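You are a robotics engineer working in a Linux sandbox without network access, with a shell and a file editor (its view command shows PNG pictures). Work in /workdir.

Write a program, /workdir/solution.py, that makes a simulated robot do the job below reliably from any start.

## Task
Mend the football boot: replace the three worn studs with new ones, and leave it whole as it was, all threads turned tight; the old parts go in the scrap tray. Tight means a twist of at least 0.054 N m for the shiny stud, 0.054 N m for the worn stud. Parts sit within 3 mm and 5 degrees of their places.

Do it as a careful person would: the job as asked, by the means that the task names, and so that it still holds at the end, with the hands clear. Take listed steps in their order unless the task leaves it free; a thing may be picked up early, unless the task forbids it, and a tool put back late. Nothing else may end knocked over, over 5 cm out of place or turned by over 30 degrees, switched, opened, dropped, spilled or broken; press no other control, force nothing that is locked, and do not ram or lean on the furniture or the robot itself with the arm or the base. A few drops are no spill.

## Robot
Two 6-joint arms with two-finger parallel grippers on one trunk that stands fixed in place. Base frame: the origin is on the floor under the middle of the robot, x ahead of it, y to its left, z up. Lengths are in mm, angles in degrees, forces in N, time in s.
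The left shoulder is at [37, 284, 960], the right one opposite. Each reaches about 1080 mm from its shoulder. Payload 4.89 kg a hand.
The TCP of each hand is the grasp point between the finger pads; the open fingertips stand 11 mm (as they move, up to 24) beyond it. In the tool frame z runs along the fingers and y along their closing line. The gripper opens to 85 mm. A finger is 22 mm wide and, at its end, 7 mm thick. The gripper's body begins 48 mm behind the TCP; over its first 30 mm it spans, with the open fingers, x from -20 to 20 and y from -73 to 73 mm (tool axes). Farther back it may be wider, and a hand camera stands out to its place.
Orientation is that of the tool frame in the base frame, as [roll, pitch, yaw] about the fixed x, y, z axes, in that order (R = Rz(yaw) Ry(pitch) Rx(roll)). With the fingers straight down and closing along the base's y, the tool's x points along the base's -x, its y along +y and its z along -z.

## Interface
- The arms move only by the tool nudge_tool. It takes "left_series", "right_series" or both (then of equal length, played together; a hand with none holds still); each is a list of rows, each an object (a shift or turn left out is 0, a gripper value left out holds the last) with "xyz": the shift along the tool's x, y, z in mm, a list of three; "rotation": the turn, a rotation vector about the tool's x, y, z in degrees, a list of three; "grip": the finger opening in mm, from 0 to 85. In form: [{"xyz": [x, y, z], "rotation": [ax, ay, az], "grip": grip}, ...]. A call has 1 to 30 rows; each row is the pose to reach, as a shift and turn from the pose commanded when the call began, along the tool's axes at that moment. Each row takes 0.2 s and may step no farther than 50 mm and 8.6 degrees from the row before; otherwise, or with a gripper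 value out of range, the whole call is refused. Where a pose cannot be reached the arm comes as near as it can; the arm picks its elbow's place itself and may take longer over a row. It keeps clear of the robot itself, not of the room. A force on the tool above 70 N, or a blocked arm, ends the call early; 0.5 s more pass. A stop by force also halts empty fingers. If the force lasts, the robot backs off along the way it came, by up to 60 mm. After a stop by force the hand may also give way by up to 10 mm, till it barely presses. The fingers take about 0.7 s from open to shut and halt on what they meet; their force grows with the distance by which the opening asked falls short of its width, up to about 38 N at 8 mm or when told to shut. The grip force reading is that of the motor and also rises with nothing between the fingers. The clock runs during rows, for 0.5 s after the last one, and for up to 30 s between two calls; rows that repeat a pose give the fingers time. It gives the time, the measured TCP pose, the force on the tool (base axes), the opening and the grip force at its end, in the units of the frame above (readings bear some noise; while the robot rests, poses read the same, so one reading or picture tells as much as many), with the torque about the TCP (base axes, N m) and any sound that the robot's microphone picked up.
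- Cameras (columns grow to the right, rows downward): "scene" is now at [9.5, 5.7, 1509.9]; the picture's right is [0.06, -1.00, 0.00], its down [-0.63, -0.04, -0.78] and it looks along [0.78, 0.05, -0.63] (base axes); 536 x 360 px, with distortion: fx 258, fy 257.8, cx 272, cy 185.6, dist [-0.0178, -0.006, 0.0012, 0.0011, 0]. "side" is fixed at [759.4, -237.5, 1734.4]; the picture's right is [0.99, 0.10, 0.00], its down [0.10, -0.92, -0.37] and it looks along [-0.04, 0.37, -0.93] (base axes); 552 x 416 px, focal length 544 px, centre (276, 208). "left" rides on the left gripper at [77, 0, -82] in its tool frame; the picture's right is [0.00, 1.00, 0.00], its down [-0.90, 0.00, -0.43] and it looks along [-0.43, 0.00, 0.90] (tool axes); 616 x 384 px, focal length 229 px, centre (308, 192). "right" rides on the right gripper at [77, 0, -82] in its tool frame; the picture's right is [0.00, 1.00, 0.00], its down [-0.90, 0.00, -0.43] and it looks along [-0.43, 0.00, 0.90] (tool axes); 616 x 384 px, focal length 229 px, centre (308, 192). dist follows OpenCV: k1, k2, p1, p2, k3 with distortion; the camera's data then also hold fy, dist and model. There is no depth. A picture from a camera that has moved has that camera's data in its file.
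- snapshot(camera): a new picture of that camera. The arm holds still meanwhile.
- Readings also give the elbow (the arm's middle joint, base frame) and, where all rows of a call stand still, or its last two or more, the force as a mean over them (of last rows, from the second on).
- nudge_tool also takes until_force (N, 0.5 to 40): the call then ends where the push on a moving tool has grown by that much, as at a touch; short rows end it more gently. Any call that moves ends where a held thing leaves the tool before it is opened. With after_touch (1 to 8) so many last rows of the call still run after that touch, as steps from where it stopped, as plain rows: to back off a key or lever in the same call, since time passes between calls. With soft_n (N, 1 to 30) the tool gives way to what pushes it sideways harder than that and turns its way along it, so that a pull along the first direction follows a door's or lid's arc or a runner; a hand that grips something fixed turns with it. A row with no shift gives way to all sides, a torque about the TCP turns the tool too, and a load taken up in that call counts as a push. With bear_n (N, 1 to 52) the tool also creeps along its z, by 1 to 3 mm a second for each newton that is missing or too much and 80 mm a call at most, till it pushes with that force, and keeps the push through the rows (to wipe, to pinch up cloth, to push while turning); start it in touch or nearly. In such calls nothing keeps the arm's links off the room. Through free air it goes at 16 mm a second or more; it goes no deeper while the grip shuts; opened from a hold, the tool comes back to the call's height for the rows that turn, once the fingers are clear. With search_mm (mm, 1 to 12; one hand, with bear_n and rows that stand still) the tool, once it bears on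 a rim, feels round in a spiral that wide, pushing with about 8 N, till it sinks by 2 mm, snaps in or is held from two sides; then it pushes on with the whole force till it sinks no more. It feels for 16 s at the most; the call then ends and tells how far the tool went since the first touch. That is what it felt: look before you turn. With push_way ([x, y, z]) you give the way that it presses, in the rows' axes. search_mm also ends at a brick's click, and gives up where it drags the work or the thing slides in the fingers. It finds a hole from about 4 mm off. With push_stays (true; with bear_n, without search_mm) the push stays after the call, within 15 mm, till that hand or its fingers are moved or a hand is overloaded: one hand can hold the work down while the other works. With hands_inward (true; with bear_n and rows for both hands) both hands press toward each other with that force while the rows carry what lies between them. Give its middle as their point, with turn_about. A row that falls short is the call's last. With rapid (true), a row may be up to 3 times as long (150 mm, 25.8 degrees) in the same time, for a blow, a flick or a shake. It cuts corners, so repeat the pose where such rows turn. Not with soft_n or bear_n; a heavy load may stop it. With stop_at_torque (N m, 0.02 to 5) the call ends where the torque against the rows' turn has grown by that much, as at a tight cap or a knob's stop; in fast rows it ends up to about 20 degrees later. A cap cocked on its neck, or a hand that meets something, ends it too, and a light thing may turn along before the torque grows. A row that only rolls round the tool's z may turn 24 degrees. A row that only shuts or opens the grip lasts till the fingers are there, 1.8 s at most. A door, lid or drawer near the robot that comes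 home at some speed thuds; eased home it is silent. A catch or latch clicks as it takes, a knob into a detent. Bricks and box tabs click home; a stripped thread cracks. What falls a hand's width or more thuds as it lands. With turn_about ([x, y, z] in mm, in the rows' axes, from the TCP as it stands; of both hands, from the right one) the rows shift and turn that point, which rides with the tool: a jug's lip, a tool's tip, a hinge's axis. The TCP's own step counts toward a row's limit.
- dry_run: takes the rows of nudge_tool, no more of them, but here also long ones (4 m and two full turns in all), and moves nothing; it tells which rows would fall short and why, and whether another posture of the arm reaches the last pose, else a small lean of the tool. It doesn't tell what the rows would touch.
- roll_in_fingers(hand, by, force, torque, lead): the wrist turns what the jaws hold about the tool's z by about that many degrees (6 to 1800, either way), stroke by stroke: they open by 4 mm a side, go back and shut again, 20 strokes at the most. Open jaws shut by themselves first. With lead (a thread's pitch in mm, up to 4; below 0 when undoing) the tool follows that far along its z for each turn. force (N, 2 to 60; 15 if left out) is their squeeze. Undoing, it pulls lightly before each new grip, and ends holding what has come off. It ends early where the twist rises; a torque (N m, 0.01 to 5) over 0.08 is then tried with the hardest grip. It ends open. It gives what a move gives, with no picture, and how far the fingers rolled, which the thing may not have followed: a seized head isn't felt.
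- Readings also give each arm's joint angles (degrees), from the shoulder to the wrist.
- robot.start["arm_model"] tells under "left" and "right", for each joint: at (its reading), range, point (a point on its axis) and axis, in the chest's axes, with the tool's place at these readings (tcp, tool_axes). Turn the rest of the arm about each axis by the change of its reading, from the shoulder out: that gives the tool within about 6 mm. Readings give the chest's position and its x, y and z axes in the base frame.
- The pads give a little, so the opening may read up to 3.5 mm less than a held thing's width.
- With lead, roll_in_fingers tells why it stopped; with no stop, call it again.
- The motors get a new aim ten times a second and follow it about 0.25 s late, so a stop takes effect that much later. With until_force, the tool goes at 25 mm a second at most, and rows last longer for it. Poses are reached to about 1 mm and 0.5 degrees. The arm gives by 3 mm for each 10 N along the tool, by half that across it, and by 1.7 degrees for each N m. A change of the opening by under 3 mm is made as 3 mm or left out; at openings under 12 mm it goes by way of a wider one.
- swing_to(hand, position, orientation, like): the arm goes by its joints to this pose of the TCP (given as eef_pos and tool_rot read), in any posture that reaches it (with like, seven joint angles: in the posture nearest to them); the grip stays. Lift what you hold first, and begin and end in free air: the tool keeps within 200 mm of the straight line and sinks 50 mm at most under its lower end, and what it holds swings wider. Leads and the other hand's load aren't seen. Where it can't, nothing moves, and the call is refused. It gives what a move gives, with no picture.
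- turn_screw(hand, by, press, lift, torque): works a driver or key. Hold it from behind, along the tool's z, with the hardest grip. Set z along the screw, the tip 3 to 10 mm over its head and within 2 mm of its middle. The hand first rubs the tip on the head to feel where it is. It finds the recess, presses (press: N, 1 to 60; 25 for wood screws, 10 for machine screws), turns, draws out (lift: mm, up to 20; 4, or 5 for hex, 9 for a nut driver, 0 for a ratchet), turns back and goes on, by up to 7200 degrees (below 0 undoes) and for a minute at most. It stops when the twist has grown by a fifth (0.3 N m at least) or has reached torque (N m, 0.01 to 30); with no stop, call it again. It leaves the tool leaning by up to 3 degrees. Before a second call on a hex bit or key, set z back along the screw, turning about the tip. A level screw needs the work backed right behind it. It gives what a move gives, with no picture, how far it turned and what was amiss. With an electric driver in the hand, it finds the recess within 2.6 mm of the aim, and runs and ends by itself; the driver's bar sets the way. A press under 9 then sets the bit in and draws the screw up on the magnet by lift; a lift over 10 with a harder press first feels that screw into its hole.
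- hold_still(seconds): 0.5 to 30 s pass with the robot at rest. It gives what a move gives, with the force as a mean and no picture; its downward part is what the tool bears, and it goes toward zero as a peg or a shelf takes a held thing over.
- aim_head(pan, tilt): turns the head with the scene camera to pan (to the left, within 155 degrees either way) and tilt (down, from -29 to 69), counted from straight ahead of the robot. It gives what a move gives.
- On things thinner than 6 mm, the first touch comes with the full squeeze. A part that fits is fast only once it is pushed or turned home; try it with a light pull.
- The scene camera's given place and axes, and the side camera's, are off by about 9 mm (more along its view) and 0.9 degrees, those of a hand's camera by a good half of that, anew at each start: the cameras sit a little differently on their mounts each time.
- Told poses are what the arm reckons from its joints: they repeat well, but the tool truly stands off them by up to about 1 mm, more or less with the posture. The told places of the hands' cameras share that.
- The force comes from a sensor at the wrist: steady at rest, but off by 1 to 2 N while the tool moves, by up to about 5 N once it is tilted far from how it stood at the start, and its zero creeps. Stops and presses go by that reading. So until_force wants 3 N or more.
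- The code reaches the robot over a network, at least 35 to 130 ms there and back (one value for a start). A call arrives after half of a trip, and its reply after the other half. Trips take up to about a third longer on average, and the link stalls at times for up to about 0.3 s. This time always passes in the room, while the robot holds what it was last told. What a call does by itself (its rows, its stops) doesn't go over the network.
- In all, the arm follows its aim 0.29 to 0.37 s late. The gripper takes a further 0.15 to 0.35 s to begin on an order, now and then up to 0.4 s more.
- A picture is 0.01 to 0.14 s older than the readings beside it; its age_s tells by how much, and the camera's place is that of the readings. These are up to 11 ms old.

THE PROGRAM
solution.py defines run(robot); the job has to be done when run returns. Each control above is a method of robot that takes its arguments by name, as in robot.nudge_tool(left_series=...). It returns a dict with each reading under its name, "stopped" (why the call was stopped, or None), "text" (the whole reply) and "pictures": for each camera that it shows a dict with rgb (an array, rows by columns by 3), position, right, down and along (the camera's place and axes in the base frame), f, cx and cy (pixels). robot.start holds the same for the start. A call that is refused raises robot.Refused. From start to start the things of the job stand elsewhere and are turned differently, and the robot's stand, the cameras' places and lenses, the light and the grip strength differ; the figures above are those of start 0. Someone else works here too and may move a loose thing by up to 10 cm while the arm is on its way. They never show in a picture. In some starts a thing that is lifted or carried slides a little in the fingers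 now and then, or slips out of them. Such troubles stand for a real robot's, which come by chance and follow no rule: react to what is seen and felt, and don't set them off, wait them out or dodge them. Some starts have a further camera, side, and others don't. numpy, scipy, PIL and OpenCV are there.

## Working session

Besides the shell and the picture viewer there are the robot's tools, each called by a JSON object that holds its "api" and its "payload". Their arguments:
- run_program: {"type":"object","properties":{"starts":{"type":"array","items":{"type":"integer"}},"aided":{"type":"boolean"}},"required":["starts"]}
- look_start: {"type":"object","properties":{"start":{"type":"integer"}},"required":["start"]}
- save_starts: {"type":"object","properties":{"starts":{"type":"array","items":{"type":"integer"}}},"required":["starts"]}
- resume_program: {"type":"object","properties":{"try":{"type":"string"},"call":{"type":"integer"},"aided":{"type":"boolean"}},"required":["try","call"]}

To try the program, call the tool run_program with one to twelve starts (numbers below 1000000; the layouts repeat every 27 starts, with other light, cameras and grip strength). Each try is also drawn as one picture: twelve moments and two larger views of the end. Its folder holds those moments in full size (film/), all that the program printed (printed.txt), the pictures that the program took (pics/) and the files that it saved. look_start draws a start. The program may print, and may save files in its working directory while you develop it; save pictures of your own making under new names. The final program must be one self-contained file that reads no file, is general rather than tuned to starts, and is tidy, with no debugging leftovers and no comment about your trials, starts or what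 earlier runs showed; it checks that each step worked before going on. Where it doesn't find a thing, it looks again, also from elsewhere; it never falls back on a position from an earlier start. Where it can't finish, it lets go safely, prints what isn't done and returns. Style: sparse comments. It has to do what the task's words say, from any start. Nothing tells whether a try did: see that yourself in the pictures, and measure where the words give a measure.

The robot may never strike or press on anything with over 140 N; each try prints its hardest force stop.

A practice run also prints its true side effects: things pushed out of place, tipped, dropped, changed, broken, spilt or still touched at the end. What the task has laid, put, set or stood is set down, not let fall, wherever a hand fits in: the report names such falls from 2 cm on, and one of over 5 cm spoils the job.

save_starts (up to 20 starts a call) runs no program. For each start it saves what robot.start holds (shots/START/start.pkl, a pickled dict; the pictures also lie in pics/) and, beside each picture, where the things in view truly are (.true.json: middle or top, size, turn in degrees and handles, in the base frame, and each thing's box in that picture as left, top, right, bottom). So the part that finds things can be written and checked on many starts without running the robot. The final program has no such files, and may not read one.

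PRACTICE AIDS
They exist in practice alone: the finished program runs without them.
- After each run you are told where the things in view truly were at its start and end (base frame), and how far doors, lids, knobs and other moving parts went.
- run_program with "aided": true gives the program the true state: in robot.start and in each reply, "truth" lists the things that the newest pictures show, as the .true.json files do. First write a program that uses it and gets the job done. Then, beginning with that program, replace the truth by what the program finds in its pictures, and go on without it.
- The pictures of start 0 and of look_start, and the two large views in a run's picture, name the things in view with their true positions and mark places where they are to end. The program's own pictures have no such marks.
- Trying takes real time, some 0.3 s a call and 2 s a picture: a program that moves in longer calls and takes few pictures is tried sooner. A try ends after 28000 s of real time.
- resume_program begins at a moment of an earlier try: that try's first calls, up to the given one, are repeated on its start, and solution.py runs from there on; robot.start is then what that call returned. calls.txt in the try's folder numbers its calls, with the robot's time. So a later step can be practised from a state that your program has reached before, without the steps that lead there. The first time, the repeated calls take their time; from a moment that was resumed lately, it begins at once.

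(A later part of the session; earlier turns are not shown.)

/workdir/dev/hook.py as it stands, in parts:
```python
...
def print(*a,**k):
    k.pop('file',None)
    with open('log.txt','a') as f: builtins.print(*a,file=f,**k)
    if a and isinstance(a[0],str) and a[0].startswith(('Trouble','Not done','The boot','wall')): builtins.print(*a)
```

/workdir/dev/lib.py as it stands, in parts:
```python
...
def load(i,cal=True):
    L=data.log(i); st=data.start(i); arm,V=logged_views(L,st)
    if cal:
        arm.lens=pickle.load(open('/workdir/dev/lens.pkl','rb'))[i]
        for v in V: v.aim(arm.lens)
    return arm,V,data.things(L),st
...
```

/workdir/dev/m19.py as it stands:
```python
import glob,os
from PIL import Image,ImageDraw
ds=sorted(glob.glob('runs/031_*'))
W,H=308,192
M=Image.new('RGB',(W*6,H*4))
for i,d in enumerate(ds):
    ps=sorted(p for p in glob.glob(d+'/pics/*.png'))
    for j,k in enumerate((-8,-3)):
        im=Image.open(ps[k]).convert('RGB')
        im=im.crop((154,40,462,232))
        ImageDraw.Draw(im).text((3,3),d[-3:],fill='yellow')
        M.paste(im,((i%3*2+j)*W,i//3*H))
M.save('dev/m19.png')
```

View /workdir/dev/m19.png

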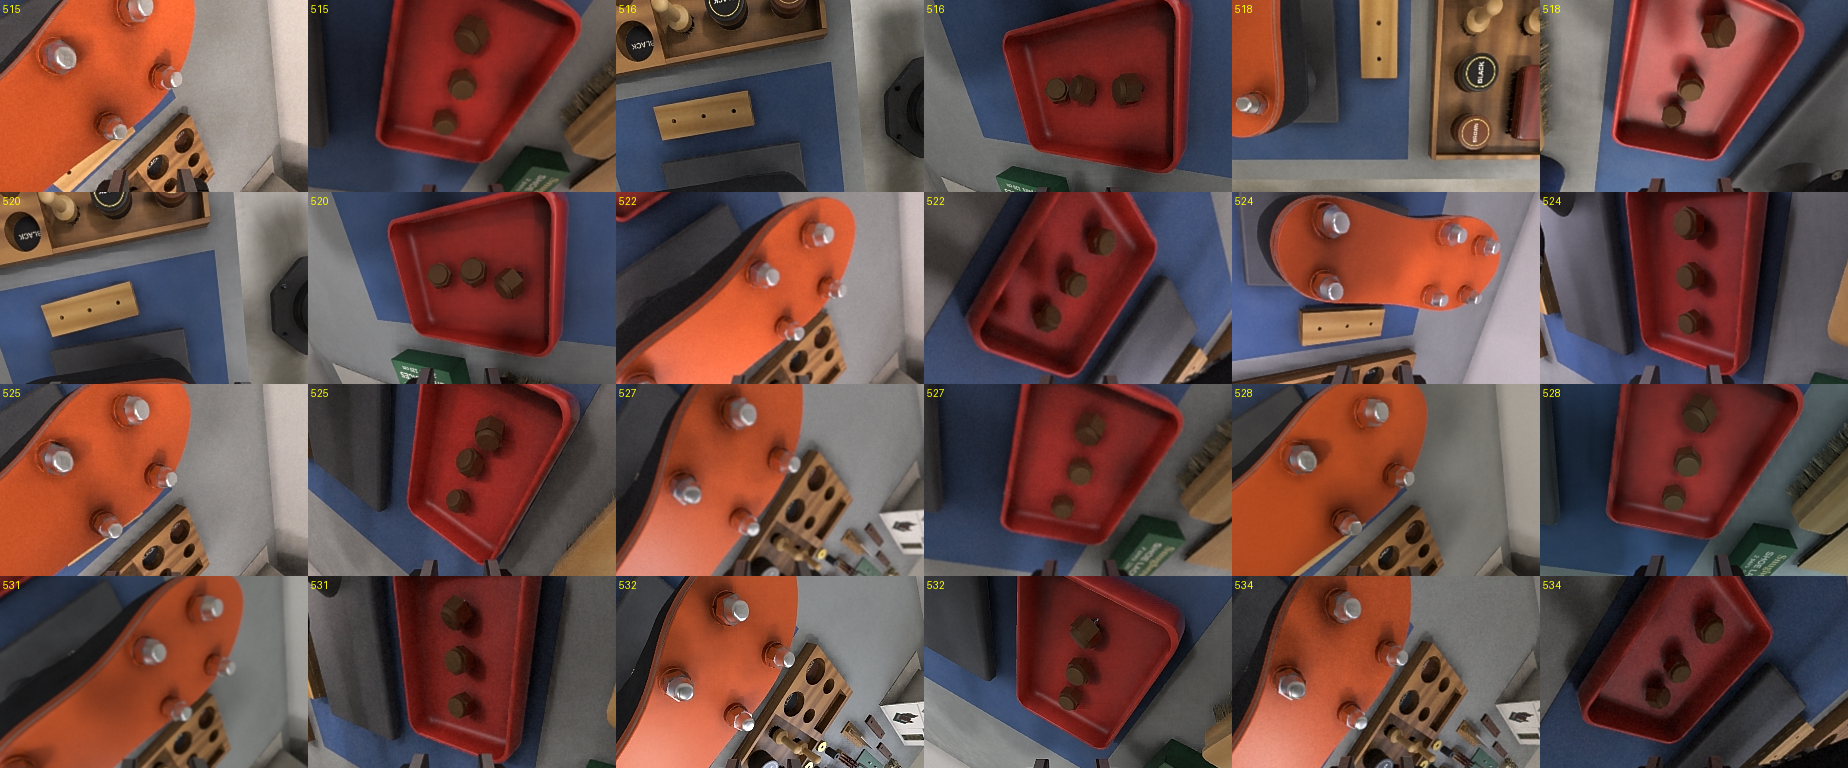

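{"api": "run_program", "payload": {"starts": [540,541,544,546,548,550,553,557,562,564,565,566]}}

```text
start 540: the program ran to its end; ended at 1821 s after 791 calls; force stops 0; side effects: none; picture: runs/032_start540/film.png
truly, at the start (base frame, mm): shiny stud middle [826.0, -146.0, 749.0], turned -169.0 degrees; shiny stud middle [716.0, 35.0, 909.0], turned 0.0 degrees; shiny stud middle [831.0, -14.0, 909.0], turned 0.0 degrees; shiny stud middle [860.0, -143.0, 749.0], turned 176.0 degrees; shiny stud middle [819.0, -56.0, 751.0], turned 109.0 degrees; shiny stud middle [891.0, 41.0, 909.0], turned 0.0 degrees; worn stud middle [716.0, -6.0, 906.0], turned 0.0 degrees; worn stud middle [831.0, 44.0, 906.0], turned 0.0 degrees; worn stud middle [891.0, -13.0, 906.0], turned 0.0 degrees; scrap tray top [818.0, 155.0, 745.0], turned 0.0 degrees; navy cream jar middle [673.0, 263.0, 761.0], turned -90.0 degrees; brown cream jar middle [674.0, -236.0, 769.0], turned 0.0 degrees; suede brush middle [783.0, 263.0, 760.0], turned -2.0 degrees; shine brush middle [712.0, -313.0, 768.0], turned 0.0 degrees; football boot middle [818.0, 15.0, 822.0], turned 0.0 degrees; brown carton right bottom flap middle [683.0, 405.0, 745.0], turned to -0.0 degrees (shut 90.0, open 0.0)
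truly, at the end (base frame, mm): shiny stud middle [831.0, 44.0, 909.0], turned -148.0 degrees; shiny stud middle [716.0, 35.0, 909.0], turned 0.0 degrees; shiny stud middle [831.0, -14.0, 909.0], turned 0.0 degrees; shiny stud middle [716.0, -6.0, 909.0], turned -18.0 degrees; shiny stud middle [891.0, -14.0, 909.0], turned -9.0 degrees; shiny stud middle [891.0, 40.0, 909.0], turned 0.0 degrees; worn stud middle [818.0, 155.0, 754.0], turned 75.0 degrees; worn stud middle [848.0, 155.0, 754.0], turned 90.0 degrees; worn stud middle [788.0, 153.0, 753.0], turned 28.0 degrees; scrap tray top [818.0, 155.0, 745.0], turned 0.0 degrees; spacer middle [658.0, -468.0, 757.0], turned -90.0 degrees; thumb nut middle [658.0, -412.0, 747.0], turned -90.0 degrees
truly, parts that move: brown carton right bottom flap turns from 90 (shut) to 0 (open) degrees: -0 at the start, -0 to -0 on the way, -0 at the end; brown carton right top flap turns from 90 (shut) to 0 (open) degrees: -0 at the start, -0 to -0 on the way, -0 at the end; brown carton right wall turns from 90 (shut) to 0 (open) degrees: 2 at the start, 2 to 2 on the way, 2 at the end; brown carton back bottom flap turns from 90 (shut) to 0 (open) degrees: 0 at the start, 0 to 0 on the way, 0 at the end
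The boot is mended.

start 541: the program ran to its end; ended at 1841 s after 829 calls; force stops 0; side effects: none; picture: runs/032_start541/film.png
truly, at the start (base frame, mm): shiny stud middle [903.0, -16.0, 749.0], turned 97.0 degrees; shiny stud middle [716.0, 135.0, 909.0], turned 0.0 degrees; shiny stud middle [831.0, 86.0, 909.0], turned 0.0 degrees; shiny stud middle [884.0, 43.0, 749.0], turned 79.0 degrees; shiny stud middle [732.0, 36.0, 749.0], turned 125.0 degrees; shiny stud middle [891.0, 141.0, 909.0], turned 0.0 degrees; worn stud middle [716.0, 94.0, 906.0], turned 0.0 degrees; worn stud middle [831.0, 144.0, 906.0], turned 0.0 degrees; worn stud middle [891.0, 87.0, 906.0], turned 0.0 degrees; scrap tray top [835.0, 258.0, 745.0], turned 0.0 degrees; brown cream jar middle [674.0, -136.0, 769.0], turned 0.0 degrees; shine brush middle [712.0, -213.0, 768.0], turned 0.0 degrees
truly, at the end (base frame, mm): shiny stud middle [831.0, 143.0, 909.0], turned 168.0 degrees; shiny stud middle [716.0, 134.0, 909.0], turned 0.0 degrees; shiny stud middle [832.0, 85.0, 909.0], turned 0.0 degrees; shiny stud middle [717.0, 93.0, 909.0], turned 175.0 degrees; shiny stud middle [892.0, 86.0, 909.0], turned 35.0 degrees; shiny stud middle [891.0, 140.0, 909.0], turned 0.0 degrees; worn stud middle [834.0, 257.0, 754.0], turned 90.0 degrees; worn stud middle [866.0, 257.0, 754.0], turned 90.0 degrees; worn stud middle [806.0, 259.0, 753.0], turned -43.0 degrees; scrap tray top [835.0, 258.0, 745.0], turned 0.0 degrees; spacer middle [658.0, -368.0, 757.0], turned -90.0 degrees; navy cream jar middle [673.0, 363.0, 761.0], turned -90.0 degrees; sole brush middle [663.0, -465.0, 760.0], turned -88.0 degrees
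truly, parts that move: brown carton right top flap turns from 90 (shut) to 0 (open) degrees: -0 at the start, -0 to -0 on the way, -0 at the end; brown carton right wall turns from 90 (shut) to 0 (open) degrees: 2 at the start, 2 to 2 on the way, 2 at the end; brown carton right bottom flap turns from 90 (shut) to 0 (open) degrees: -0 at the start, -0 to -0 on the way, -0 at the end; brown carton back bottom flap turns from 90 (shut) to 0 (open) degrees: 0 at the start, 0 to 0 on the way, 0 at the end
Trouble: a stud slipped out of the fingers
The boot is mended.

start 544: the program ran to its end; ended at 1700 s after 761 calls; force stops 0; side effects: none; picture: runs/032_start544/film.png
truly, at the start (base frame, mm): shiny stud middle [784.0, -247.0, 749.0], turned -54.0 degrees; shiny stud middle [716.0, -65.0, 909.0], turned 0.0 degrees; shiny stud middle [831.0, -114.0, 909.0], turned 0.0 degrees; shiny stud middle [903.0, -176.0, 749.0], turned 94.0 degrees; shiny stud middle [901.0, -217.0, 749.0], turned -74.0 degrees; shiny stud middle [891.0, -59.0, 909.0], turned 0.0 degrees; worn stud middle [716.0, -106.0, 906.0], turned 0.0 degrees; worn stud middle [831.0, -56.0, 906.0], turned 0.0 degrees; worn stud middle [891.0, -113.0, 906.0], turned 0.0 degrees; scrap tray top [794.0, 65.0, 745.0], turned 0.0 degrees; navy cream jar middle [673.0, 163.0, 761.0], turned -90.0 degrees; football boot middle [818.0, -85.0, 822.0], turned 0.0 degrees; suede brush middle [783.0, 163.0, 760.0], turned -2.0 degrees
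truly, at the end (base frame, mm): shiny stud middle [891.0, -113.0, 909.0], turned -165.0 degrees; shiny stud middle [716.0, -64.0, 909.0], turned 0.0 degrees; shiny stud middle [831.0, -114.0, 909.0], turned 0.0 degrees; shiny stud middle [831.0, -56.0, 909.0], turned -165.0 degrees; shiny stud middle [716.0, -105.0, 909.0], turned -32.0 degrees; shiny stud middle [891.0, -59.0, 909.0], turned 0.0 degrees; worn stud middle [795.0, 65.0, 754.0], turned 105.0 degrees; worn stud middle [827.0, 65.0, 754.0], turned 90.0 degrees; worn stud middle [765.0, 62.0, 753.0], turned -75.0 degrees; scrap tray top [794.0, 65.0, 745.0], turned 0.0 degrees; brown cream jar middle [674.0, -336.0, 769.0], turned 0.0 degrees
truly, parts that move: brown carton right wall turns from 90 (shut) to 0 (open) degrees: 2 at the start, 2 to 2 on the way, 2 at the end; brown carton right bottom flap turns from 90 (shut) to 0 (open) degrees: -0 at the start, -0 to -0 on the way, -0 at the end; brown carton back bottom flap turns from 90 (shut) to 0 (open) degrees: 0 at the start, 0 to 0 on the way, 0 at the end; brown carton right top flap turns from 90 (shut) to 0 (open) degrees: -0 at the start, -0 to -0 on the way, -0 at the end; brown carton back top flap turns from 90 (shut) to 0 (open) degrees: 0 at the start, 0 to 0 on the way, 0 at the end
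The boot is mended.

start 546: the program ran to its end; ended at 1633 s after 758 calls; force stops 0; side effects: none; picture: runs/032_start546/film.png
truly, at the start (base frame, mm): shiny stud middle [904.0, -141.0, 749.0], turned -50.0 degrees; shiny stud middle [716.0, 35.0, 909.0], turned 0.0 degrees; shiny stud middle [831.0, -14.0, 909.0], turned 0.0 degrees; shiny stud middle [818.0, -105.0, 768.0], turned -90.0 degrees; shiny stud middle [899.0, -73.0, 749.0], turned -27.0 degrees; shiny stud middle [891.0, 41.0, 909.0], turned 0.0 degrees; worn stud middle [716.0, -6.0, 906.0], turned 0.0 degrees; worn stud middle [831.0, 44.0, 906.0], turned 0.0 degrees; worn stud middle [891.0, -13.0, 906.0], turned 0.0 degrees; scrap tray top [847.0, 160.0, 745.0], turned 1.0 degrees; brown cream jar middle [674.0, -236.0, 769.0], turned 0.0 degrees; navy cream jar middle [673.0, 263.0, 761.0], turned -90.0 degrees; shine brush middle [712.0, -313.0, 768.0], turned 0.0 degrees; black cream jar middle [752.0, -236.0, 769.0], turned 0.0 degrees; thumb nut middle [658.0, -412.0, 747.0], turned -90.0 degrees; brown carton right bottom flap middle [683.0, 405.0, 745.0], turned to -0.0 degrees (shut 90.0, open 0.0)
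truly, at the end (base frame, mm): shiny stud middle [831.0, 44.0, 909.0], turned 149.0 degrees; shiny stud middle [716.0, 35.0, 909.0], turned 0.0 degrees; shiny stud middle [831.0, -14.0, 909.0], turned 0.0 degrees; shiny stud middle [891.0, -13.0, 909.0], turned -155.0 degrees; shiny stud middle [716.0, -6.0, 909.0], turned -20.0 degrees; shiny stud middle [891.0, 41.0, 909.0], turned 0.0 degrees; worn stud middle [849.0, 158.0, 754.0], turned 90.0 degrees; worn stud middle [879.0, 160.0, 754.0], turned 90.0 degrees; worn stud middle [819.0, 161.0, 753.0], turned 9.0 degrees; scrap tray top [848.0, 160.0, 745.0], turned 1.0 degrees; spacer middle [658.0, -468.0, 757.0], turned -90.0 degrees; thumb nut middle [658.0, -412.0, 747.0], turned -90.0 degrees
truly, parts that move: brown carton right bottom flap turns from 90 (shut) to 0 (open) degrees: -0 at the start, -0 to -0 on the way, -0 at the end; brown carton right top flap turns from 90 (shut) to 0 (open) degrees: -0 at the start, -0 to -0 on the way, -0 at the end; brown carton right wall turns from 90 (shut) to 0 (open) degrees: 2 at the start, 2 to 2 on the way, 2 at the end
The boot is mended.

start 548: the program ran to its end; ended at 1846 s after 839 calls; force stops 0; side effects: none; picture: runs/032_start548/film.png
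truly, at the start (base frame, mm): shiny stud middle [733.0, -83.0, 749.0], turned 100.0 degrees; shiny stud middle [716.0, 35.0, 909.0], turned 0.0 degrees; shiny stud middle [831.0, -14.0, 909.0], turned 0.0 degrees; shiny stud middle [881.0, -68.0, 750.0], turned -87.0 degrees; shiny stud middle [863.0, -105.0, 768.0], turned -90.0 degrees; shiny stud middle [891.0, 41.0, 909.0], turned 0.0 degrees; worn stud middle [716.0, -6.0, 906.0], turned 0.0 degrees; worn stud middle [831.0, 44.0, 906.0], turned 0.0 degrees; worn stud middle [891.0, -13.0, 906.0], turned 0.0 degrees; scrap tray top [843.0, 159.0, 745.0], turned -4.0 degrees; navy cream jar middle [673.0, 263.0, 761.0], turned -90.0 degrees; brown cream jar middle [674.0, -236.0, 769.0], turned 0.0 degrees; suede brush middle [783.0, 263.0, 760.0], turned -2.0 degrees; shine brush middle [712.0, -313.0, 768.0], turned 0.0 degrees; black cream jar middle [752.0, -236.0, 769.0], turned 0.0 degrees; football boot middle [818.0, 15.0, 822.0], turned 0.0 degrees
truly, at the end (base frame, mm): shiny stud middle [831.0, 43.0, 909.0], turned 145.0 degrees; shiny stud middle [716.0, 35.0, 909.0], turned 0.0 degrees; shiny stud middle [831.0, -15.0, 909.0], turned 0.0 degrees; shiny stud middle [716.0, -6.0, 909.0], turned -94.0 degrees; shiny stud middle [891.0, -14.0, 909.0], turned -145.0 degrees; shiny stud middle [891.0, 40.0, 909.0], turned 0.0 degrees; worn stud middle [844.0, 159.0, 754.0], turned 75.0 degrees; worn stud middle [876.0, 157.0, 754.0], turned 75.0 degrees; worn stud middle [814.0, 156.0, 753.0], turned 27.0 degrees; scrap tray top [843.0, 159.0, 745.0], turned -4.0 degrees; spacer middle [658.0, -468.0, 757.0], turned -90.0 degrees
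truly, parts that move: brown carton right bottom flap turns from 90 (shut) to 0 (open) degrees: -0 at the start, -0 to -0 on the way, -0 at the end; brown carton back bottom flap turns from 90 (shut) to 0 (open) degrees: 0 at the start, 0 to 0 on the way, 0 at the end; brown carton right top flap turns from 90 (shut) to 0 (open) degrees: -0 at the start, -0 to -0 on the way, -0 at the end; brown carton right wall turns from 90 (shut) to 0 (open) degrees: 2 at the start, 2 to 2 on the way, 2 at the end
The boot is mended.

start 550: the program ran to its end; ended at 1880 s after 913 calls; force stops 0; side effects: none; picture: runs/032_start550/film.png
truly, at the start (base frame, mm): shiny stud middle [884.0, -126.0, 752.0], turned -84.0 degrees; shiny stud middle [716.0, 35.0, 909.0], turned 0.0 degrees; shiny stud middle [831.0, -14.0, 909.0], turned 0.0 degrees; shiny stud middle [814.0, -149.0, 749.0], turned -68.0 degrees; shiny stud middle [759.0, -137.0, 749.0], turned 29.0 degrees; shiny stud middle [891.0, 41.0, 909.0], turned 0.0 degrees; worn stud middle [716.0, -6.0, 906.0], turned 0.0 degrees; worn stud middle [831.0, 44.0, 906.0], turned 0.0 degrees; worn stud middle [891.0, -13.0, 906.0], turned 0.0 degrees; scrap tray top [818.0, 155.0, 745.0], turned 0.0 degrees; brown cream jar middle [674.0, -236.0, 769.0], turned 0.0 degrees; navy cream jar middle [673.0, 263.0, 761.0], turned -90.0 degrees; shine brush middle [712.0, -313.0, 768.0], turned 0.0 degrees; black cream jar middle [752.0, -236.0, 769.0], turned 0.0 degrees
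truly, at the end (base frame, mm): shiny stud middle [716.0, -5.0, 909.0], turned -10.0 degrees; shiny stud middle [716.0, 36.0, 909.0], turned 0.0 degrees; shiny stud middle [831.0, -14.0, 909.0], turned 0.0 degrees; shiny stud middle [831.0, 44.0, 909.0], turned -150.0 degrees; shiny stud middle [891.0, -14.0, 909.0], turned -145.0 degrees; shiny stud middle [891.0, 40.0, 909.0], turned 0.0 degrees; worn stud middle [818.0, 155.0, 754.0], turned 75.0 degrees; worn stud middle [847.0, 155.0, 754.0], turned 75.0 degrees; worn stud middle [788.0, 151.0, 753.0], turned 27.0 degrees; scrap tray top [818.0, 155.0, 745.0], turned 0.0 degrees; spacer middle [658.0, -468.0, 757.0], turned -90.0 degrees; thumb nut middle [658.0, -412.0, 747.0], turned -90.0 degrees
truly, parts that move: brown carton right top flap turns from 90 (shut) to 0 (open) degrees: -0 at the start, -0 to -0 on the way, -0 at the end; brown carton right wall turns from 90 (shut) to 0 (open) degrees: 2 at the start, 2 to 2 on the way, 2 at the end; brown carton right bottom flap turns from 90 (shut) to 0 (open) degrees: -0 at the start, -0 to -0 on the way, -0 at the end; brown carton back bottom flap turns from 90 (shut) to 0 (open) degrees: 0 at the start, 0 to 0 on the way, 0 at the end
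The boot is mended.

start 553: the program ran to its end; ended at 1892 s after 806 calls; force stops 0; side effects: none; picture: runs/032_start553/film.png
truly, at the start (base frame, mm): shiny stud middle [837.0, -15.0, 749.0], turned 79.0 degrees; shiny stud middle [716.0, 85.0, 909.0], turned 0.0 degrees; shiny stud middle [831.0, 36.0, 909.0], turned 0.0 degrees; shiny stud middle [739.0, -73.0, 751.0], turned 111.0 degrees; shiny stud middle [748.0, -18.0, 752.0], turned 102.0 degrees; shiny stud middle [891.0, 91.0, 909.0], turned 0.0 degrees; worn stud middle [716.0, 44.0, 906.0], turned 0.0 degrees; worn stud middle [831.0, 94.0, 906.0], turned 0.0 degrees; worn stud middle [891.0, 37.0, 906.0], turned 0.0 degrees; scrap tray top [818.0, 205.0, 745.0], turned 0.0 degrees; navy cream jar middle [673.0, 313.0, 761.0], turned -90.0 degrees
truly, at the end (base frame, mm): shiny stud middle [716.0, 44.0, 909.0], turned -66.0 degrees; shiny stud middle [716.0, 85.0, 909.0], turned 0.0 degrees; shiny stud middle [831.0, 36.0, 909.0], turned 0.0 degrees; shiny stud middle [831.0, 94.0, 909.0], turned -135.0 degrees; shiny stud middle [891.0, 37.0, 909.0], turned 164.0 degrees; shiny stud middle [891.0, 91.0, 909.0], turned 0.0 degrees; worn stud middle [835.0, 173.0, 753.0], turned -70.0 degrees; worn stud middle [849.0, 205.0, 754.0], turned 89.0 degrees; worn stud middle [789.0, 206.0, 753.0], turned 24.0 degrees; scrap tray top [818.0, 205.0, 745.0], turned 0.0 degrees; spacer middle [658.0, -418.0, 757.0], turned -90.0 degrees; navy cream jar middle [673.0, 313.0, 761.0], turned -90.0 degrees; thumb nut middle [658.0, -362.0, 747.0], turned -90.0 degrees
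truly, parts that move: brown carton right top flap turns from 90 (shut) to 0 (open) degrees: -0 at the start, -0 to -0 on the way, -0 at the end; brown carton back top flap turns from 90 (shut) to 0 (open) degrees: 0 at the start, 0 to 0 on the way, 0 at the end; brown carton right wall turns from 90 (shut) to 0 (open) degrees: 2 at the start, 2 to 2 on the way, 2 at the end; brown carton right bottom flap turns from 90 (shut) to 0 (open) degrees: -0 at the start, -0 to -0 on the way, -0 at the end; brown carton back bottom flap turns from 90 (shut) to 0 (open) degrees: 0 at the start, 0 to 0 on the way, 0 at the end
The boot is mended.

start 557: the program ran to its end; ended at 1774 s after 775 calls; force stops 0; side effects: none; picture: runs/032_start557/film.png
truly, at the start (base frame, mm): shiny stud middle [799.0, -195.0, 749.0], turned 126.0 degrees; shiny stud middle [716.0, -15.0, 909.0], turned 0.0 degrees; shiny stud middle [831.0, -64.0, 909.0], turned 0.0 degrees; shiny stud middle [731.0, -127.0, 749.0], turned 30.0 degrees; shiny stud middle [862.0, -120.0, 753.0], turned 92.0 degrees; shiny stud middle [891.0, -9.0, 909.0], turned 0.0 degrees; worn stud middle [716.0, -56.0, 906.0], turned 0.0 degrees; worn stud middle [831.0, -6.0, 906.0], turned 0.0 degrees; worn stud middle [891.0, -63.0, 906.0], turned 0.0 degrees; scrap tray top [836.0, 113.0, 745.0], turned 2.0 degrees; navy cream jar middle [673.0, 213.0, 761.0], turned -90.0 degrees; football boot middle [818.0, -35.0, 822.0], turned 0.0 degrees; suede brush middle [783.0, 213.0, 760.0], turned -2.0 degrees
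truly, at the end (base frame, mm): shiny stud middle [831.0, -7.0, 909.0], turned -156.0 degrees; shiny stud middle [716.0, -15.0, 909.0], turned 0.0 degrees; shiny stud middle [831.0, -65.0, 909.0], turned 0.0 degrees; shiny stud middle [891.0, -64.0, 909.0], turned -155.0 degrees; shiny stud middle [716.0, -56.0, 909.0], turned -105.0 degrees; shiny stud middle [891.0, -10.0, 909.0], turned 0.0 degrees; worn stud middle [837.0, 113.0, 754.0], turned 89.0 degrees; worn stud middle [868.0, 115.0, 754.0], turned 89.0 degrees; worn stud middle [807.0, 111.0, 753.0], turned -84.0 degrees; scrap tray top [836.0, 113.0, 745.0], turned 2.0 degrees; brown cream jar middle [674.0, -286.0, 769.0], turned 0.0 degrees
truly, parts that move: brown carton right bottom flap turns from 90 (shut) to 0 (open) degrees: -0 at the start, -0 to -0 on the way, -0 at the end; brown carton back bottom flap turns from 90 (shut) to 0 (open) degrees: 0 at the start, 0 to 0 on the way, 0 at the end; brown carton right top flap turns from 90 (shut) to 0 (open) degrees: -0 at the start, -0 to -0 on the way, -0 at the end; brown carton right wall turns from 90 (shut) to 0 (open) degrees: 2 at the start, 2 to 2 on the way, 2 at the end; brown carton back top flap turns from 90 (shut) to 0 (open) degrees: 0 at the start, 0 to 0 on the way, 0 at the end; brown carton back wall turns from 90 (shut) to 0 (open) degrees: 178 at the start, 178 to 178 on the way, 178 at the end
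The boot is mended.

start 562: the program ran to its end; ended at 1880 s after 865 calls; force stops 0; side effects: none; picture: runs/032_start562/film.png
truly, at the start (base frame, mm): shiny stud middle [780.0, -168.0, 748.0], turned 26.0 degrees; shiny stud middle [716.0, 35.0, 909.0], turned 0.0 degrees; shiny stud middle [831.0, -14.0, 909.0], turned 0.0 degrees; shiny stud middle [909.0, -82.0, 750.0], turned 9.0 degrees; shiny stud middle [732.0, -89.0, 749.0], turned -78.0 degrees; shiny stud middle [891.0, 41.0, 909.0], turned 0.0 degrees; worn stud middle [716.0, -6.0, 906.0], turned 0.0 degrees; worn stud middle [831.0, 44.0, 906.0], turned 0.0 degrees; worn stud middle [891.0, -13.0, 906.0], turned 0.0 degrees; scrap tray top [879.0, 158.0, 745.0], turned 1.0 degrees; brown cream jar middle [674.0, -236.0, 769.0], turned 0.0 degrees; shine brush middle [712.0, -313.0, 768.0], turned 0.0 degrees; black cream jar middle [752.0, -236.0, 769.0], turned 0.0 degrees; thumb nut middle [658.0, -412.0, 747.0], turned -90.0 degrees; dauber brush middle [818.0, -233.0, 787.0], turned -90.0 degrees; dauber brush middle [818.0, -313.0, 787.0], turned -90.0 degrees
truly, at the end (base frame, mm): shiny stud middle [831.0, 44.0, 909.0], turned -37.0 degrees; shiny stud middle [716.0, 35.0, 909.0], turned 0.0 degrees; shiny stud middle [831.0, -14.0, 909.0], turned 0.0 degrees; shiny stud middle [716.0, -6.0, 909.0], turned -155.0 degrees; shiny stud middle [891.0, -14.0, 909.0], turned -146.0 degrees; shiny stud middle [891.0, 40.0, 909.0], turned 0.0 degrees; worn stud middle [880.0, 158.0, 754.0], turned 89.0 degrees; worn stud middle [911.0, 160.0, 754.0], turned 90.0 degrees; worn stud middle [847.0, 158.0, 753.0], turned 9.0 degrees; scrap tray top [879.0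, 158.0, 745.0], turned 1.0 degrees
truly, parts that move: brown carton right bottom flap turns from 90 (shut) to 0 (open) degrees: -0 at the start, -0 to -0 on the way, -0 at the end; brown carton back bottom flap turns from 90 (shut) to 0 (open) degrees: 0 at the start, 0 to 0 on the way, 0 at the end; brown carton right top flap turns from 90 (shut) to 0 (open) degrees: -0 at the start, -0 to -0 on the way, -0 at the end; brown carton right wall turns from 90 (shut) to 0 (open) degrees: 2 at the start, 2 to 2 on the way, 2 at the end; brown carton back top flap turns from 90 (shut) to 0 (open) degrees: 0 at the start, 0 to 0 on the way, 0 at the end
The boot is mended.

start 564: the program ran to its end; ended at 1794 s after 829 calls; force stops 0; side effects: none; picture: runs/032_start564/film.png
truly, at the start (base frame, mm): shiny stud middle [755.0, -104.0, 768.0], turned -92.0 degrees; shiny stud middle [716.0, 35.0, 909.0], turned 0.0 degrees; shiny stud middle [831.0, -14.0, 909.0], turned 0.0 degrees; shiny stud middle [881.0, -136.0, 749.0], turned 179.0 degrees; shiny stud middle [828.0, -146.0, 749.0], turned 94.0 degrees; shiny stud middle [891.0, 41.0, 909.0], turned 0.0 degrees; worn stud middle [716.0, -6.0, 906.0], turned 0.0 degrees; worn stud middle [831.0, 44.0, 906.0], turned 0.0 degrees; worn stud middle [891.0, -13.0, 906.0], turned 0.0 degrees; scrap tray top [829.0, 159.0, 745.0], turned -4.0 degrees; brown cream jar middle [674.0, -236.0, 769.0], turned 0.0 degrees; shine brush middle [712.0, -313.0, 768.0], turned 0.0 degrees; navy cream jar middle [673.0, 263.0, 761.0], turned -90.0 degrees; black cream jar middle [752.0, -236.0, 769.0], turned 0.0 degrees; thumb nut middle [658.0, -412.0, 747.0], turned -90.0 degrees; dauber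 brush middle [818.0, -313.0, 787.0], turned -90.0 degrees
truly, at the end (base frame, mm): shiny stud middle [891.0, -13.0, 909.0], turned -160.0 degrees; shiny stud middle [716.0, 35.0, 909.0], turned 0.0 degrees; shiny stud middle [831.0, -14.0, 909.0], turned 0.0 degrees; shiny stud middle [716.0, -6.0, 909.0], turned -95.0 degrees; shiny stud middle [831.0, 44.0, 909.0], turned -151.0 degrees; shiny stud middle [891.0, 41.0, 909.0], turned 0.0 degrees; worn stud middle [828.0, 159.0, 754.0], turned 75.0 degrees; worn stud middle [861.0, 157.0, 754.0], turned 90.0 degrees; worn stud middle [795.0, 156.0, 753.0], turned 27.0 degrees; scrap tray top [829.0, 159.0, 745.0], turned -4.0 degrees; spacer middle [658.0, -468.0, 757.0], turned -90.0 degrees; thumb nut middle [658.0, -412.0, 747.0], turned -90.0 degrees
truly, parts that move: brown carton right bottom flap turns from 90 (shut) to 0 (open) degrees: -0 at the start, -0 to -0 on the way, -0 at the end; brown carton back bottom flap turns from 90 (shut) to 0 (open) degrees: 0 at the start, 0 to 0 on the way, 0 at the end; brown carton right top flap turns from 90 (shut) to 0 (open) degrees: -0 at the start, -0 to -0 on the way, -0 at the end; brown carton right wall turns from 90 (shut) to 0 (open) degrees: 2 at the start, 2 to 2 on the way, 2 at the end
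The boot is mended.

start 565: the program ran to its end; ended at 1653 s after 747 calls; force stops 0; side effects: none; picture: runs/032_start565/film.png
truly, at the start (base frame, mm): shiny stud middle [741.0, 28.0, 749.0], turned 29.0 degrees; shiny stud middle [716.0, 135.0, 909.0], turned 0.0 degrees; shiny stud middle [831.0, 86.0, 909.0], turned 0.0 degrees; shiny stud middle [851.0, -64.0, 748.0], turned -23.0 degrees; shiny stud middle [819.0, -49.0, 749.0], turned -67.0 degrees; shiny stud middle [891.0, 141.0, 909.0], turned 0.0 degrees; worn stud middle [716.0, 94.0, 906.0], turned 0.0 degrees; worn stud middle [831.0, 144.0, 906.0], turned 0.0 degrees; worn stud middle [891.0, 87.0, 906.0], turned 0.0 degrees; scrap tray top [818.0, 255.0, 745.0], turned 0.0 degrees; navy cream jar middle [673.0, 363.0, 761.0], turned -90.0 degrees; brown cream jar middle [674.0, -136.0, 769.0], turned 0.0 degrees; football boot middle [819.0, 115.0, 822.0], turned 0.0 degrees; suede brush middle [783.0, 363.0, 760.0], turned -2.0 degrees; shine brush middle [712.0, -213.0, 768.0], turned 0.0 degrees; brown carton right bottom flap middle [683.0, 505.0, 745.0], turned to -0.0 degrees (shut 90.0, open 0.0)
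truly, at the end (base frame, mm): shiny stud middle [891.0, 86.0, 909.0], turned 94.0 degrees; shiny stud middle [716.0, 135.0, 909.0], turned 0.0 degrees; shiny stud middle [831.0, 86.0, 909.0], turned 0.0 degrees; shiny stud middle [716.0, 94.0, 909.0], turned 110.0 degrees; shiny stud middle [831.0, 144.0, 909.0], turned 170.0 degrees; shiny stud middle [891.0, 140.0, 909.0], turned 0.0 degrees; worn stud middle [817.0, 254.0, 754.0], turned 90.0 degrees; worn stud middle [850.0, 254.0, 754.0], turned 90.0 degrees; worn stud middle [790.0, 257.0, 753.0], turned -42.0 degrees; scrap tray top [818.0, 255.0, 745.0], turned 0.0 degrees; spacer middle [658.0, -368.0, 757.0], turned -90.0 degrees; navy cream jar middle [673.0, 363.0, 761.0], turned -90.0 degrees; sole brush middle [663.0, -465.0, 760.0], turned -88.0 degrees
truly, parts that move: brown carton right bottom flap turns from 90 (shut) to 0 (open) degrees: -0 at the start, -0 to -0 on the way, -0 at the end; brown carton right top flap turns from 90 (shut) to 0 (open) degrees: -0 at the start, -0 to -0 on the way, -0 at the end; brown carton right wall turns from 90 (shut) to 0 (open) degrees: 2 at the start, 2 to 2 on the way, 2 at the end
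The boot is mended.

start 566: the program ran to its end; ended at 1786 s after 799 calls; force stops 0; side effects: none; picture: runs/032_start566/film.png
truly, at the start (base frame, mm): shiny stud middle [760.0, -41.0, 768.0], turned -91.0 degrees; shiny stud middle [716.0, 85.0, 909.0], turned 0.0 degrees; shiny stud middle [831.0, 36.0, 909.0], turned 0.0 degrees; shiny stud middle [731.0, -76.0, 749.0], turned 107.0 degrees; shiny stud middle [886.0, -32.0, 751.0], turned -14.0 degrees; shiny stud middle [891.0, 91.0, 909.0], turned 0.0 degrees; worn stud middle [716.0, 44.0, 906.0], turned 0.0 degrees; worn stud middle [831.0, 94.0, 906.0], turned 0.0 degrees; worn stud middle [891.0, 37.0, 906.0], turned 0.0 degrees; scrap tray top [822.0, 207.0, 745.0], turned 2.0 degrees; navy cream jar middle [673.0, 313.0, 761.0], turned -90.0 degrees; brown cream jar middle [674.0, -186.0, 769.0], turned 0.0 degrees; suede brush middle [783.0, 313.0, 760.0], turned -2.0 degrees; football boot middle [818.0, 65.0, 822.0], turned 0.0 degrees; brown carton right bottom flap middle [683.0, 455.0, 745.0], turned to -0.0 degrees (shut 90.0, open 0.0)
truly, at the end (base frame, mm): shiny stud middle [891.0, 37.0, 909.0], turned -139.0 degrees; shiny stud middle [716.0, 85.0, 909.0], turned 0.0 degrees; shiny stud middle [831.0, 36.0, 909.0], turned 0.0 degrees; shiny stud middle [831.0, 94.0, 909.0], turned -132.0 degrees; shiny stud middle [716.0, 44.0, 909.0], turned -19.0 degrees; shiny stud middle [891.0, 91.0, 909.0], turned 0.0 degrees; worn stud middle [820.0, 206.0, 754.0], turned 90.0 degrees; worn stud middle [853.0, 207.0, 754.0], turned 90.0 degrees; worn stud middle [793.0, 208.0, 753.0], turned 25.0 degrees; scrap tray top [822.0, 207.0, 745.0], turned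 2.0 degrees; spacer middle [658.0, -418.0, 757.0], turned -90.0 degrees; navy cream jar middle [673.0, 313.0, 761.0], turned -90.0 degrees; thumb nut middle [658.0, -362.0, 747.0], turned -90.0 degrees
truly, parts that move: brown carton right bottom flap turns from 90 (shut) to 0 (open) degrees: -0 at the start, -0 to -0 on the way, -0 at the end; brown carton right top flap turns from 90 (shut) to 0 (open) degrees: -0 at the start, -0 to -0 on the way, -0 at the end; brown carton back top flap turns from 90 (shut) to 0 (open) degrees: 0 at the start, 0 to 0 on the way, 0 at the end; brown carton right wall turns from 90 (shut) to 0 (open) degrees: 2 at the start, 2 to 2 on the way, 2 at the end; brown carton back bottom flap turns from 90 (shut) to 0 (open) degrees: 0 at the start, 0 to 0 on the way, 0 at the end
Trouble: a stud slipped out of the fingers
The boot is mended.
```

```bash
cd /workdir; sed -i "s#runs/031_#runs/032_#; s#dev/m19.png#dev/m19b.png#" dev/m19.py; python dev/m19.py; cmp solution.py dev/final_v19.py && cmp solution.py runs/032_start566/solution.py && echo same; sed -n 1,30p solution.py
```

```text
same
"""Replaces the worn studs of a football boot that stands, sole up, on its last."""
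import collections
import contextlib
import copy
import functools
import heapq
import itertools

import cv2
import numpy as np
from scipy.optimize import least_squares
from scipy.spatial.transform import Rotation

UP = np.array([0.0, 0.0, 1.0])
WORN_STUDS = 3
FLATS, HEXAGON, THREAD, PITCH = 16.0, 9.7, 4.8, 0.8     # a stud: across flats, lengths, thread pitch
HOME = 360 * THREAD / PITCH                             # degrees from the thread's start to its end


class Trouble(Exception):
    """A step did not work."""


class NoWay(Trouble):
    """A hand cannot get to a pose; it has not moved."""


# ---------------------------------------------------------------- geometry

def turn(axis, degrees):
```

View /workdir/dev/m19b.png

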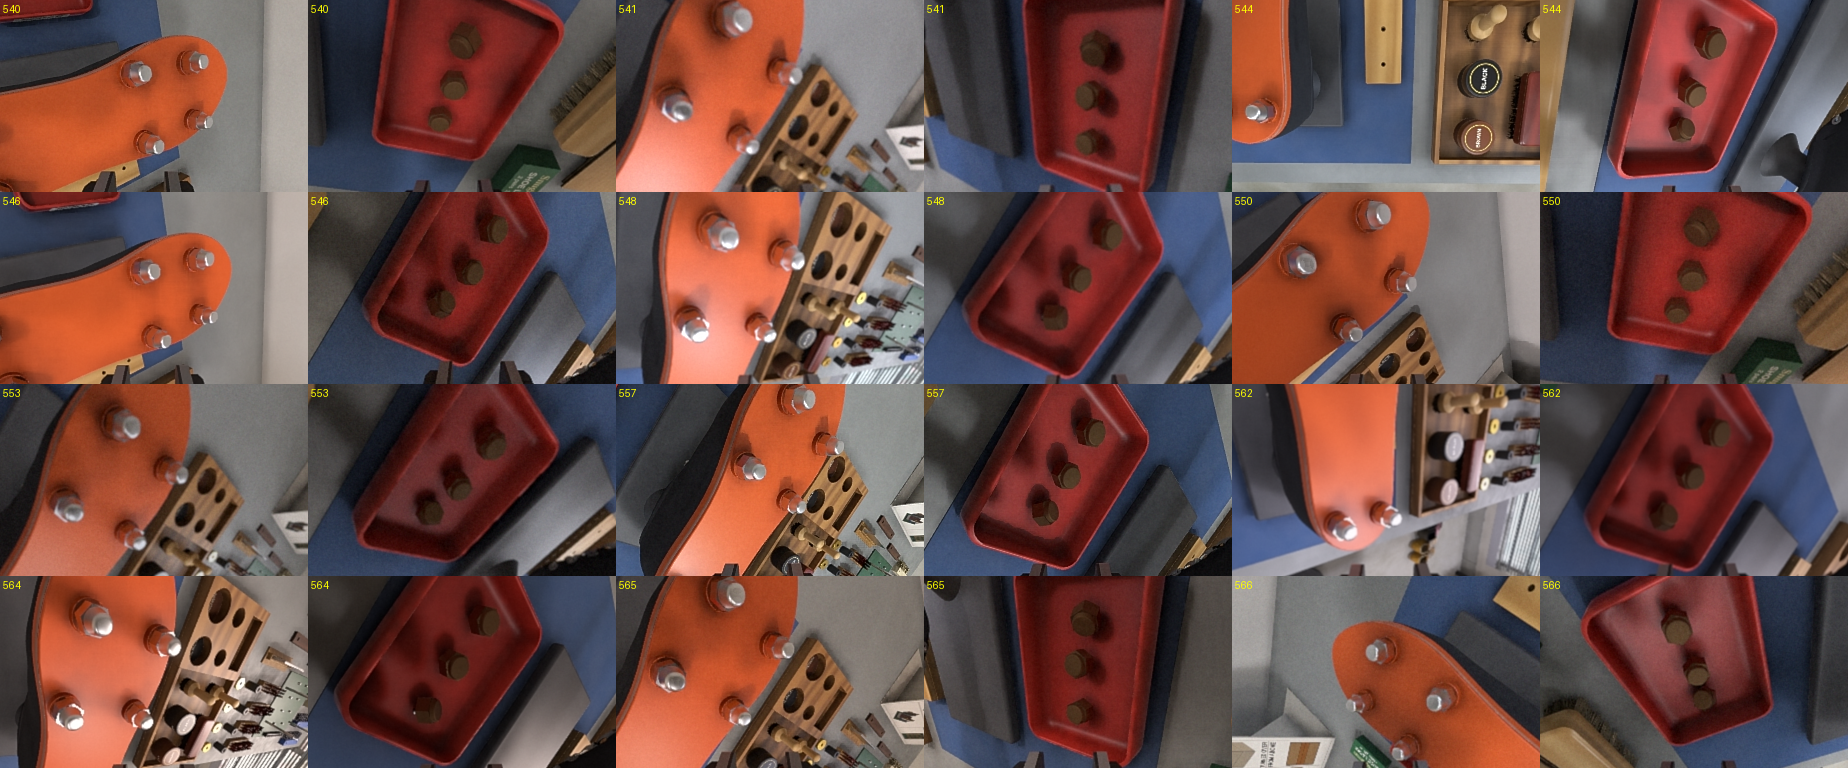

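```bash
cd /workdir; ls runs/032_start553/pics | grep png | tail -8 | tr '\n' ' '; tail -16 runs/032_start553/calls.txt; cat > dev/m553.py <<'E'
import glob,json
import numpy as np
from PIL import Image,ImageDraw
ps=sorted(glob.glob('runs/032_start553/pics/*.png'))[-6:]
M=Image.new('RGB',(616*3,384*2))
for i,p in enumerate(ps):
    im=Image.open(p).convert('RGB'); c=json.load(open(p[:-3]+'json'))
    d=ImageDraw.Draw(im); d.text((3,3),p[-14:],fill='yellow')
    for q in ([835,173,753],[849,205,754],[789,206,753]):
        v=np.array(q)-c['position']; z=v@c['along']
        u,w=c['cx']+c['f']*(v@c['right'])/z,c['cy']+c['f']*(v@c['down'])/z
        d.ellipse((u-3,w-3,u+3,w+3),outline='cyan')
    M.paste(im,(i%3*616,i//3*384))
M.save('dev/m553.png')
E
python dev/m553.py
```

```text
856_left.png 858_left.png 860_left.png 862_left.png 864_left.png 866_left.png 868_left.png 870_left.png 791 1853.6 s snapshot
792 1856.4 s nudge_tool
793 1856.6 s snapshot
794 1860.2 s nudge_tool
795 1860.3 s snapshot
796 1862.8 s nudge_tool
797 1862.9 s snapshot
798 1866.0 s nudge_tool
799 1866.1 s snapshot
800 1868.6 s nudge_tool
801 1868.7 s snapshot
802 1871.5 s nudge_tool
803 1871.7 s snapshot
804 1876.1 s nudge_tool
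805 1876.2 s snapshot
806 1892.4 s nudge_tool
```

View /workdir/dev/m553.png

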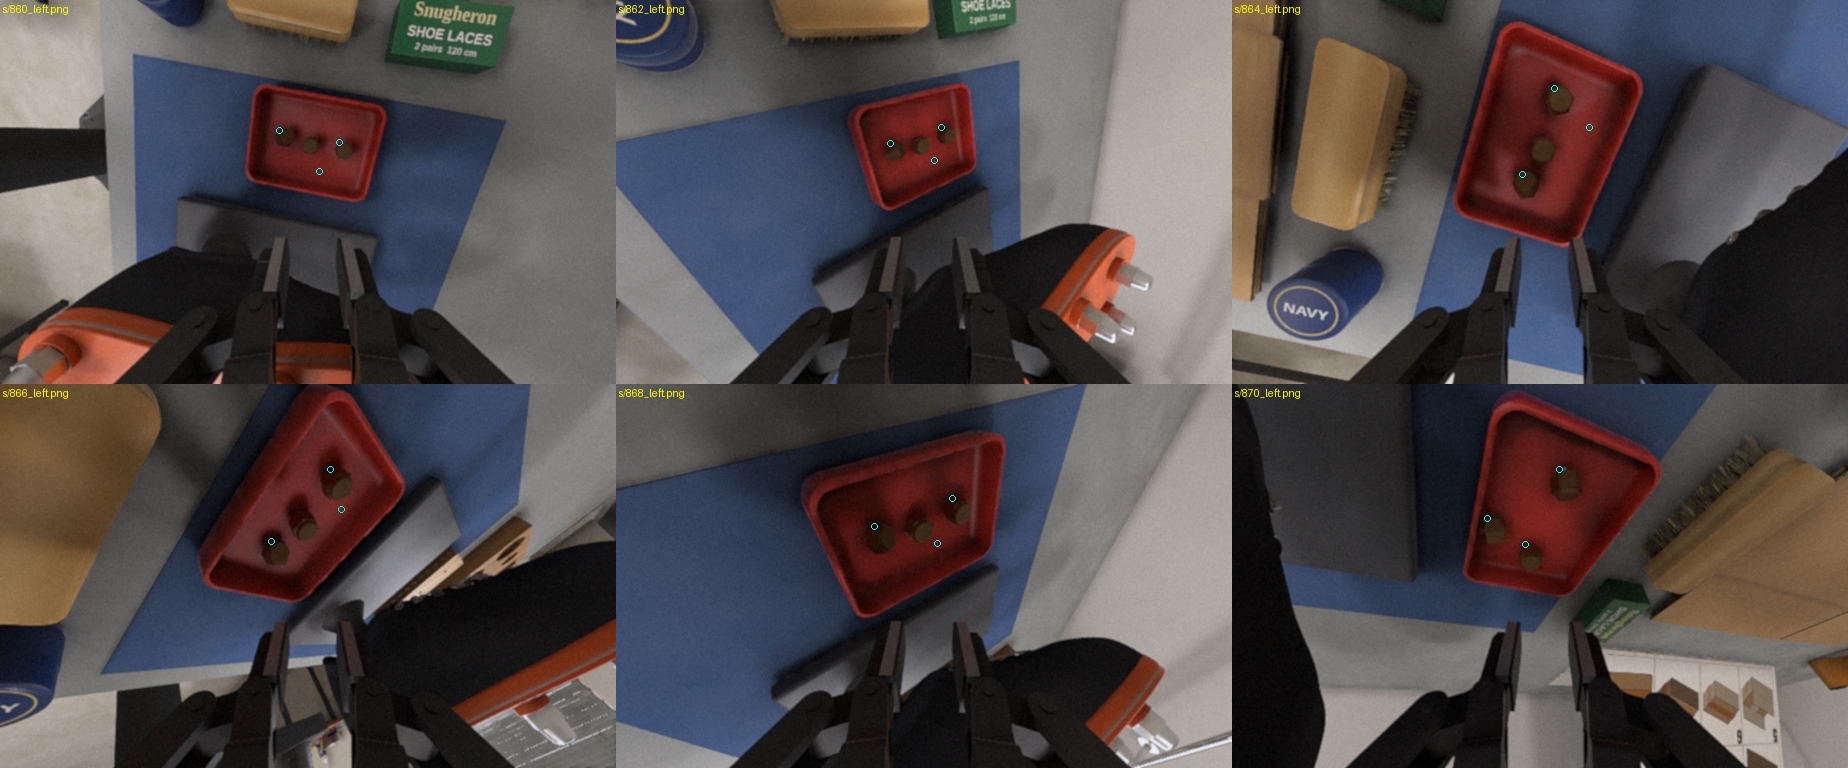

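```bash
cd /workdir; python - <<'E'
import json,numpy as np
for n in (864,866,868,870):
    c=json.load(open(f'runs/032_start553/pics/{n}_left.json'))
    r,d,a=(np.array(c[k]) for k in('right','down','along'))
    C=np.array([[0,1,0],[-.9,0,-.43],[-.43,0,.9]])
    R=np.array([r,d,a]).T@C
    tcp=np.array(c['position'])-R@[77,0,-82]
    print(n,'cam',np.round(c['position']),'tcp',tcp.round(),'z',R[:,2].round(2),'dist to stud',np.linalg.norm(tcp-[818,205,754]).round())
E
grep -n "def route" -A48 solution.py
```

```text
864 cam [816. 215. 914.] tcp [762. 188. 819.] z [ 0.21 -0.   -0.98] dist to stud 87.0
866 cam [842. 305. 872.] tcp [783. 218. 834.] z [-0.   -0.59 -0.81] dist to stud 89.0
868 cam [750. 277. 876.] tcp [774. 180. 826.] z [ 0.51 -0.29 -0.81] dist to stud 88.0
870 cam [740. 164. 886.] tcp [835. 204. 842.] z [ 0.35  0.2  -0.91] dist to stud 90.0
1089:    def route(self, goal, opening):
1090-        """The poses by which the hand gets to a goal."""
1091-        start = (self.arm.p, self.arm.R)
1092-        legs = self.legs(start, goal, opening)
1093-        if legs:
1094-            return legs
1095-        out, back = self.way_out(*start, opening), self.way_out(*goal, opening)
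1096-        legs = out and back and self.legs(out[-1], back[-1], opening)
1097-        if not legs:
1098-            raise NoWay("the %s hand finds no free way" % self.arm.side)
1099-        return out[1:] + legs + back[-2::-1]
1100-
1101-    def viewpoint(self, target, distance, taken, floor, leans=(0, 12, 24, 36)):
1102-        """A pose, above a floor, whose camera sees the target from a side unlike those taken."""
1103-        arm = self.arm
1104-        R = leaning_hands(range(0, 360, 20), leans)
1105-        sides = R @ [np.sin(np.radians(12)), 0, -np.cos(np.radians(12))]
1106-        cost = 0.04 * np.abs(arm.posture(target, R)[0][:, 3] - arm.posture(arm.p, arm.R)[0][3])
1107-        novelty = np.min([between(sides, other) for other in taken] + [np.full(len(R), 38)], 0)
1108-        cost += 0.3 * between(sides, UP) - novelty
1109-        found = []
1110-        for far in distance * np.array([1, 1.2, 1.45]):
1111-            P = target + far * sides - R @ [77, 0, -82]
1112-            along = np.arange(16, far, 8)
1113-            sight = self.bench.room(target + sides[:, None] * along[:, None]) - np.minimum(0.35 * along - 5, 12)
1114-            high = P[:, 2] + lowest(R, round(arm.width)) > floor
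1115-            good = np.flatnonzero(arm.reaches(P, R, 20) & (sight.min(1) > 0) & high & (novelty > 6))
1116-            good = good[self.clearance(P[good], R[good], arm.width, 22, held=arm.held) > 20]
1117-            extra = 40 * far / distance + (self.bench.exposure(P) if arm.held else np.zeros(len(P)))
1118-            found += [(cost[k] + extra[k], (P[k], R[k]), sides[k]) for k in good]
1119-        if not found and self.bench.hollow and max(leans) < 60:
1120-            return self.viewpoint(target, distance, taken, floor, (48, 60, 72))
1121-        return min(found, key=lambda choice: choice[0], default=(0, None, None))[1:]
1122-
1123-    def strokes(self, socket):
1124-        """How to turn a stud from above: (sweep, lowest yaw, the hand's pose at yaw 0 from the stud's foot)."""
1125-        plans, yaws = [], np.arange(0, 360, 4)
1126-        for lean in (0, 8, -8, 14, -14, 20, -20, 26, -26):
1127-            tipped = hand_axes(0, lean)
1128-            corner = np.array([11.0 * np.sign(lean), 0, fingertip(FLATS)])
1129-            p = 2.0 * UP - 6.5 * np.sign(lean) * heading(0) - tipped @ corner
1130-            P, R = socket.place + turn(UP, yaws) @ p, turn(UP, yaws) @ tipped
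1131-            good = self.arm.reaches(P + THREAD * UP, R, 14) & self.arm.reaches(P + HOVER * UP, R, 5)
1132-            good &= self.clearance(P, R, NARROW, 5.5, ("boot",)) > 2
1133-            sweeps = 4 * (runs(good) - 1)
1134-            if sweeps.max() >= 68:
1135-                plans.append((min(sweeps.max(), 300) - 3 * abs(lean), (sweeps.max(), yaws[sweeps.argmax()], (p, tipped))))
1136-        return max(plans, key=lambda plan: plan[0], default=(0, None))
1137-
```

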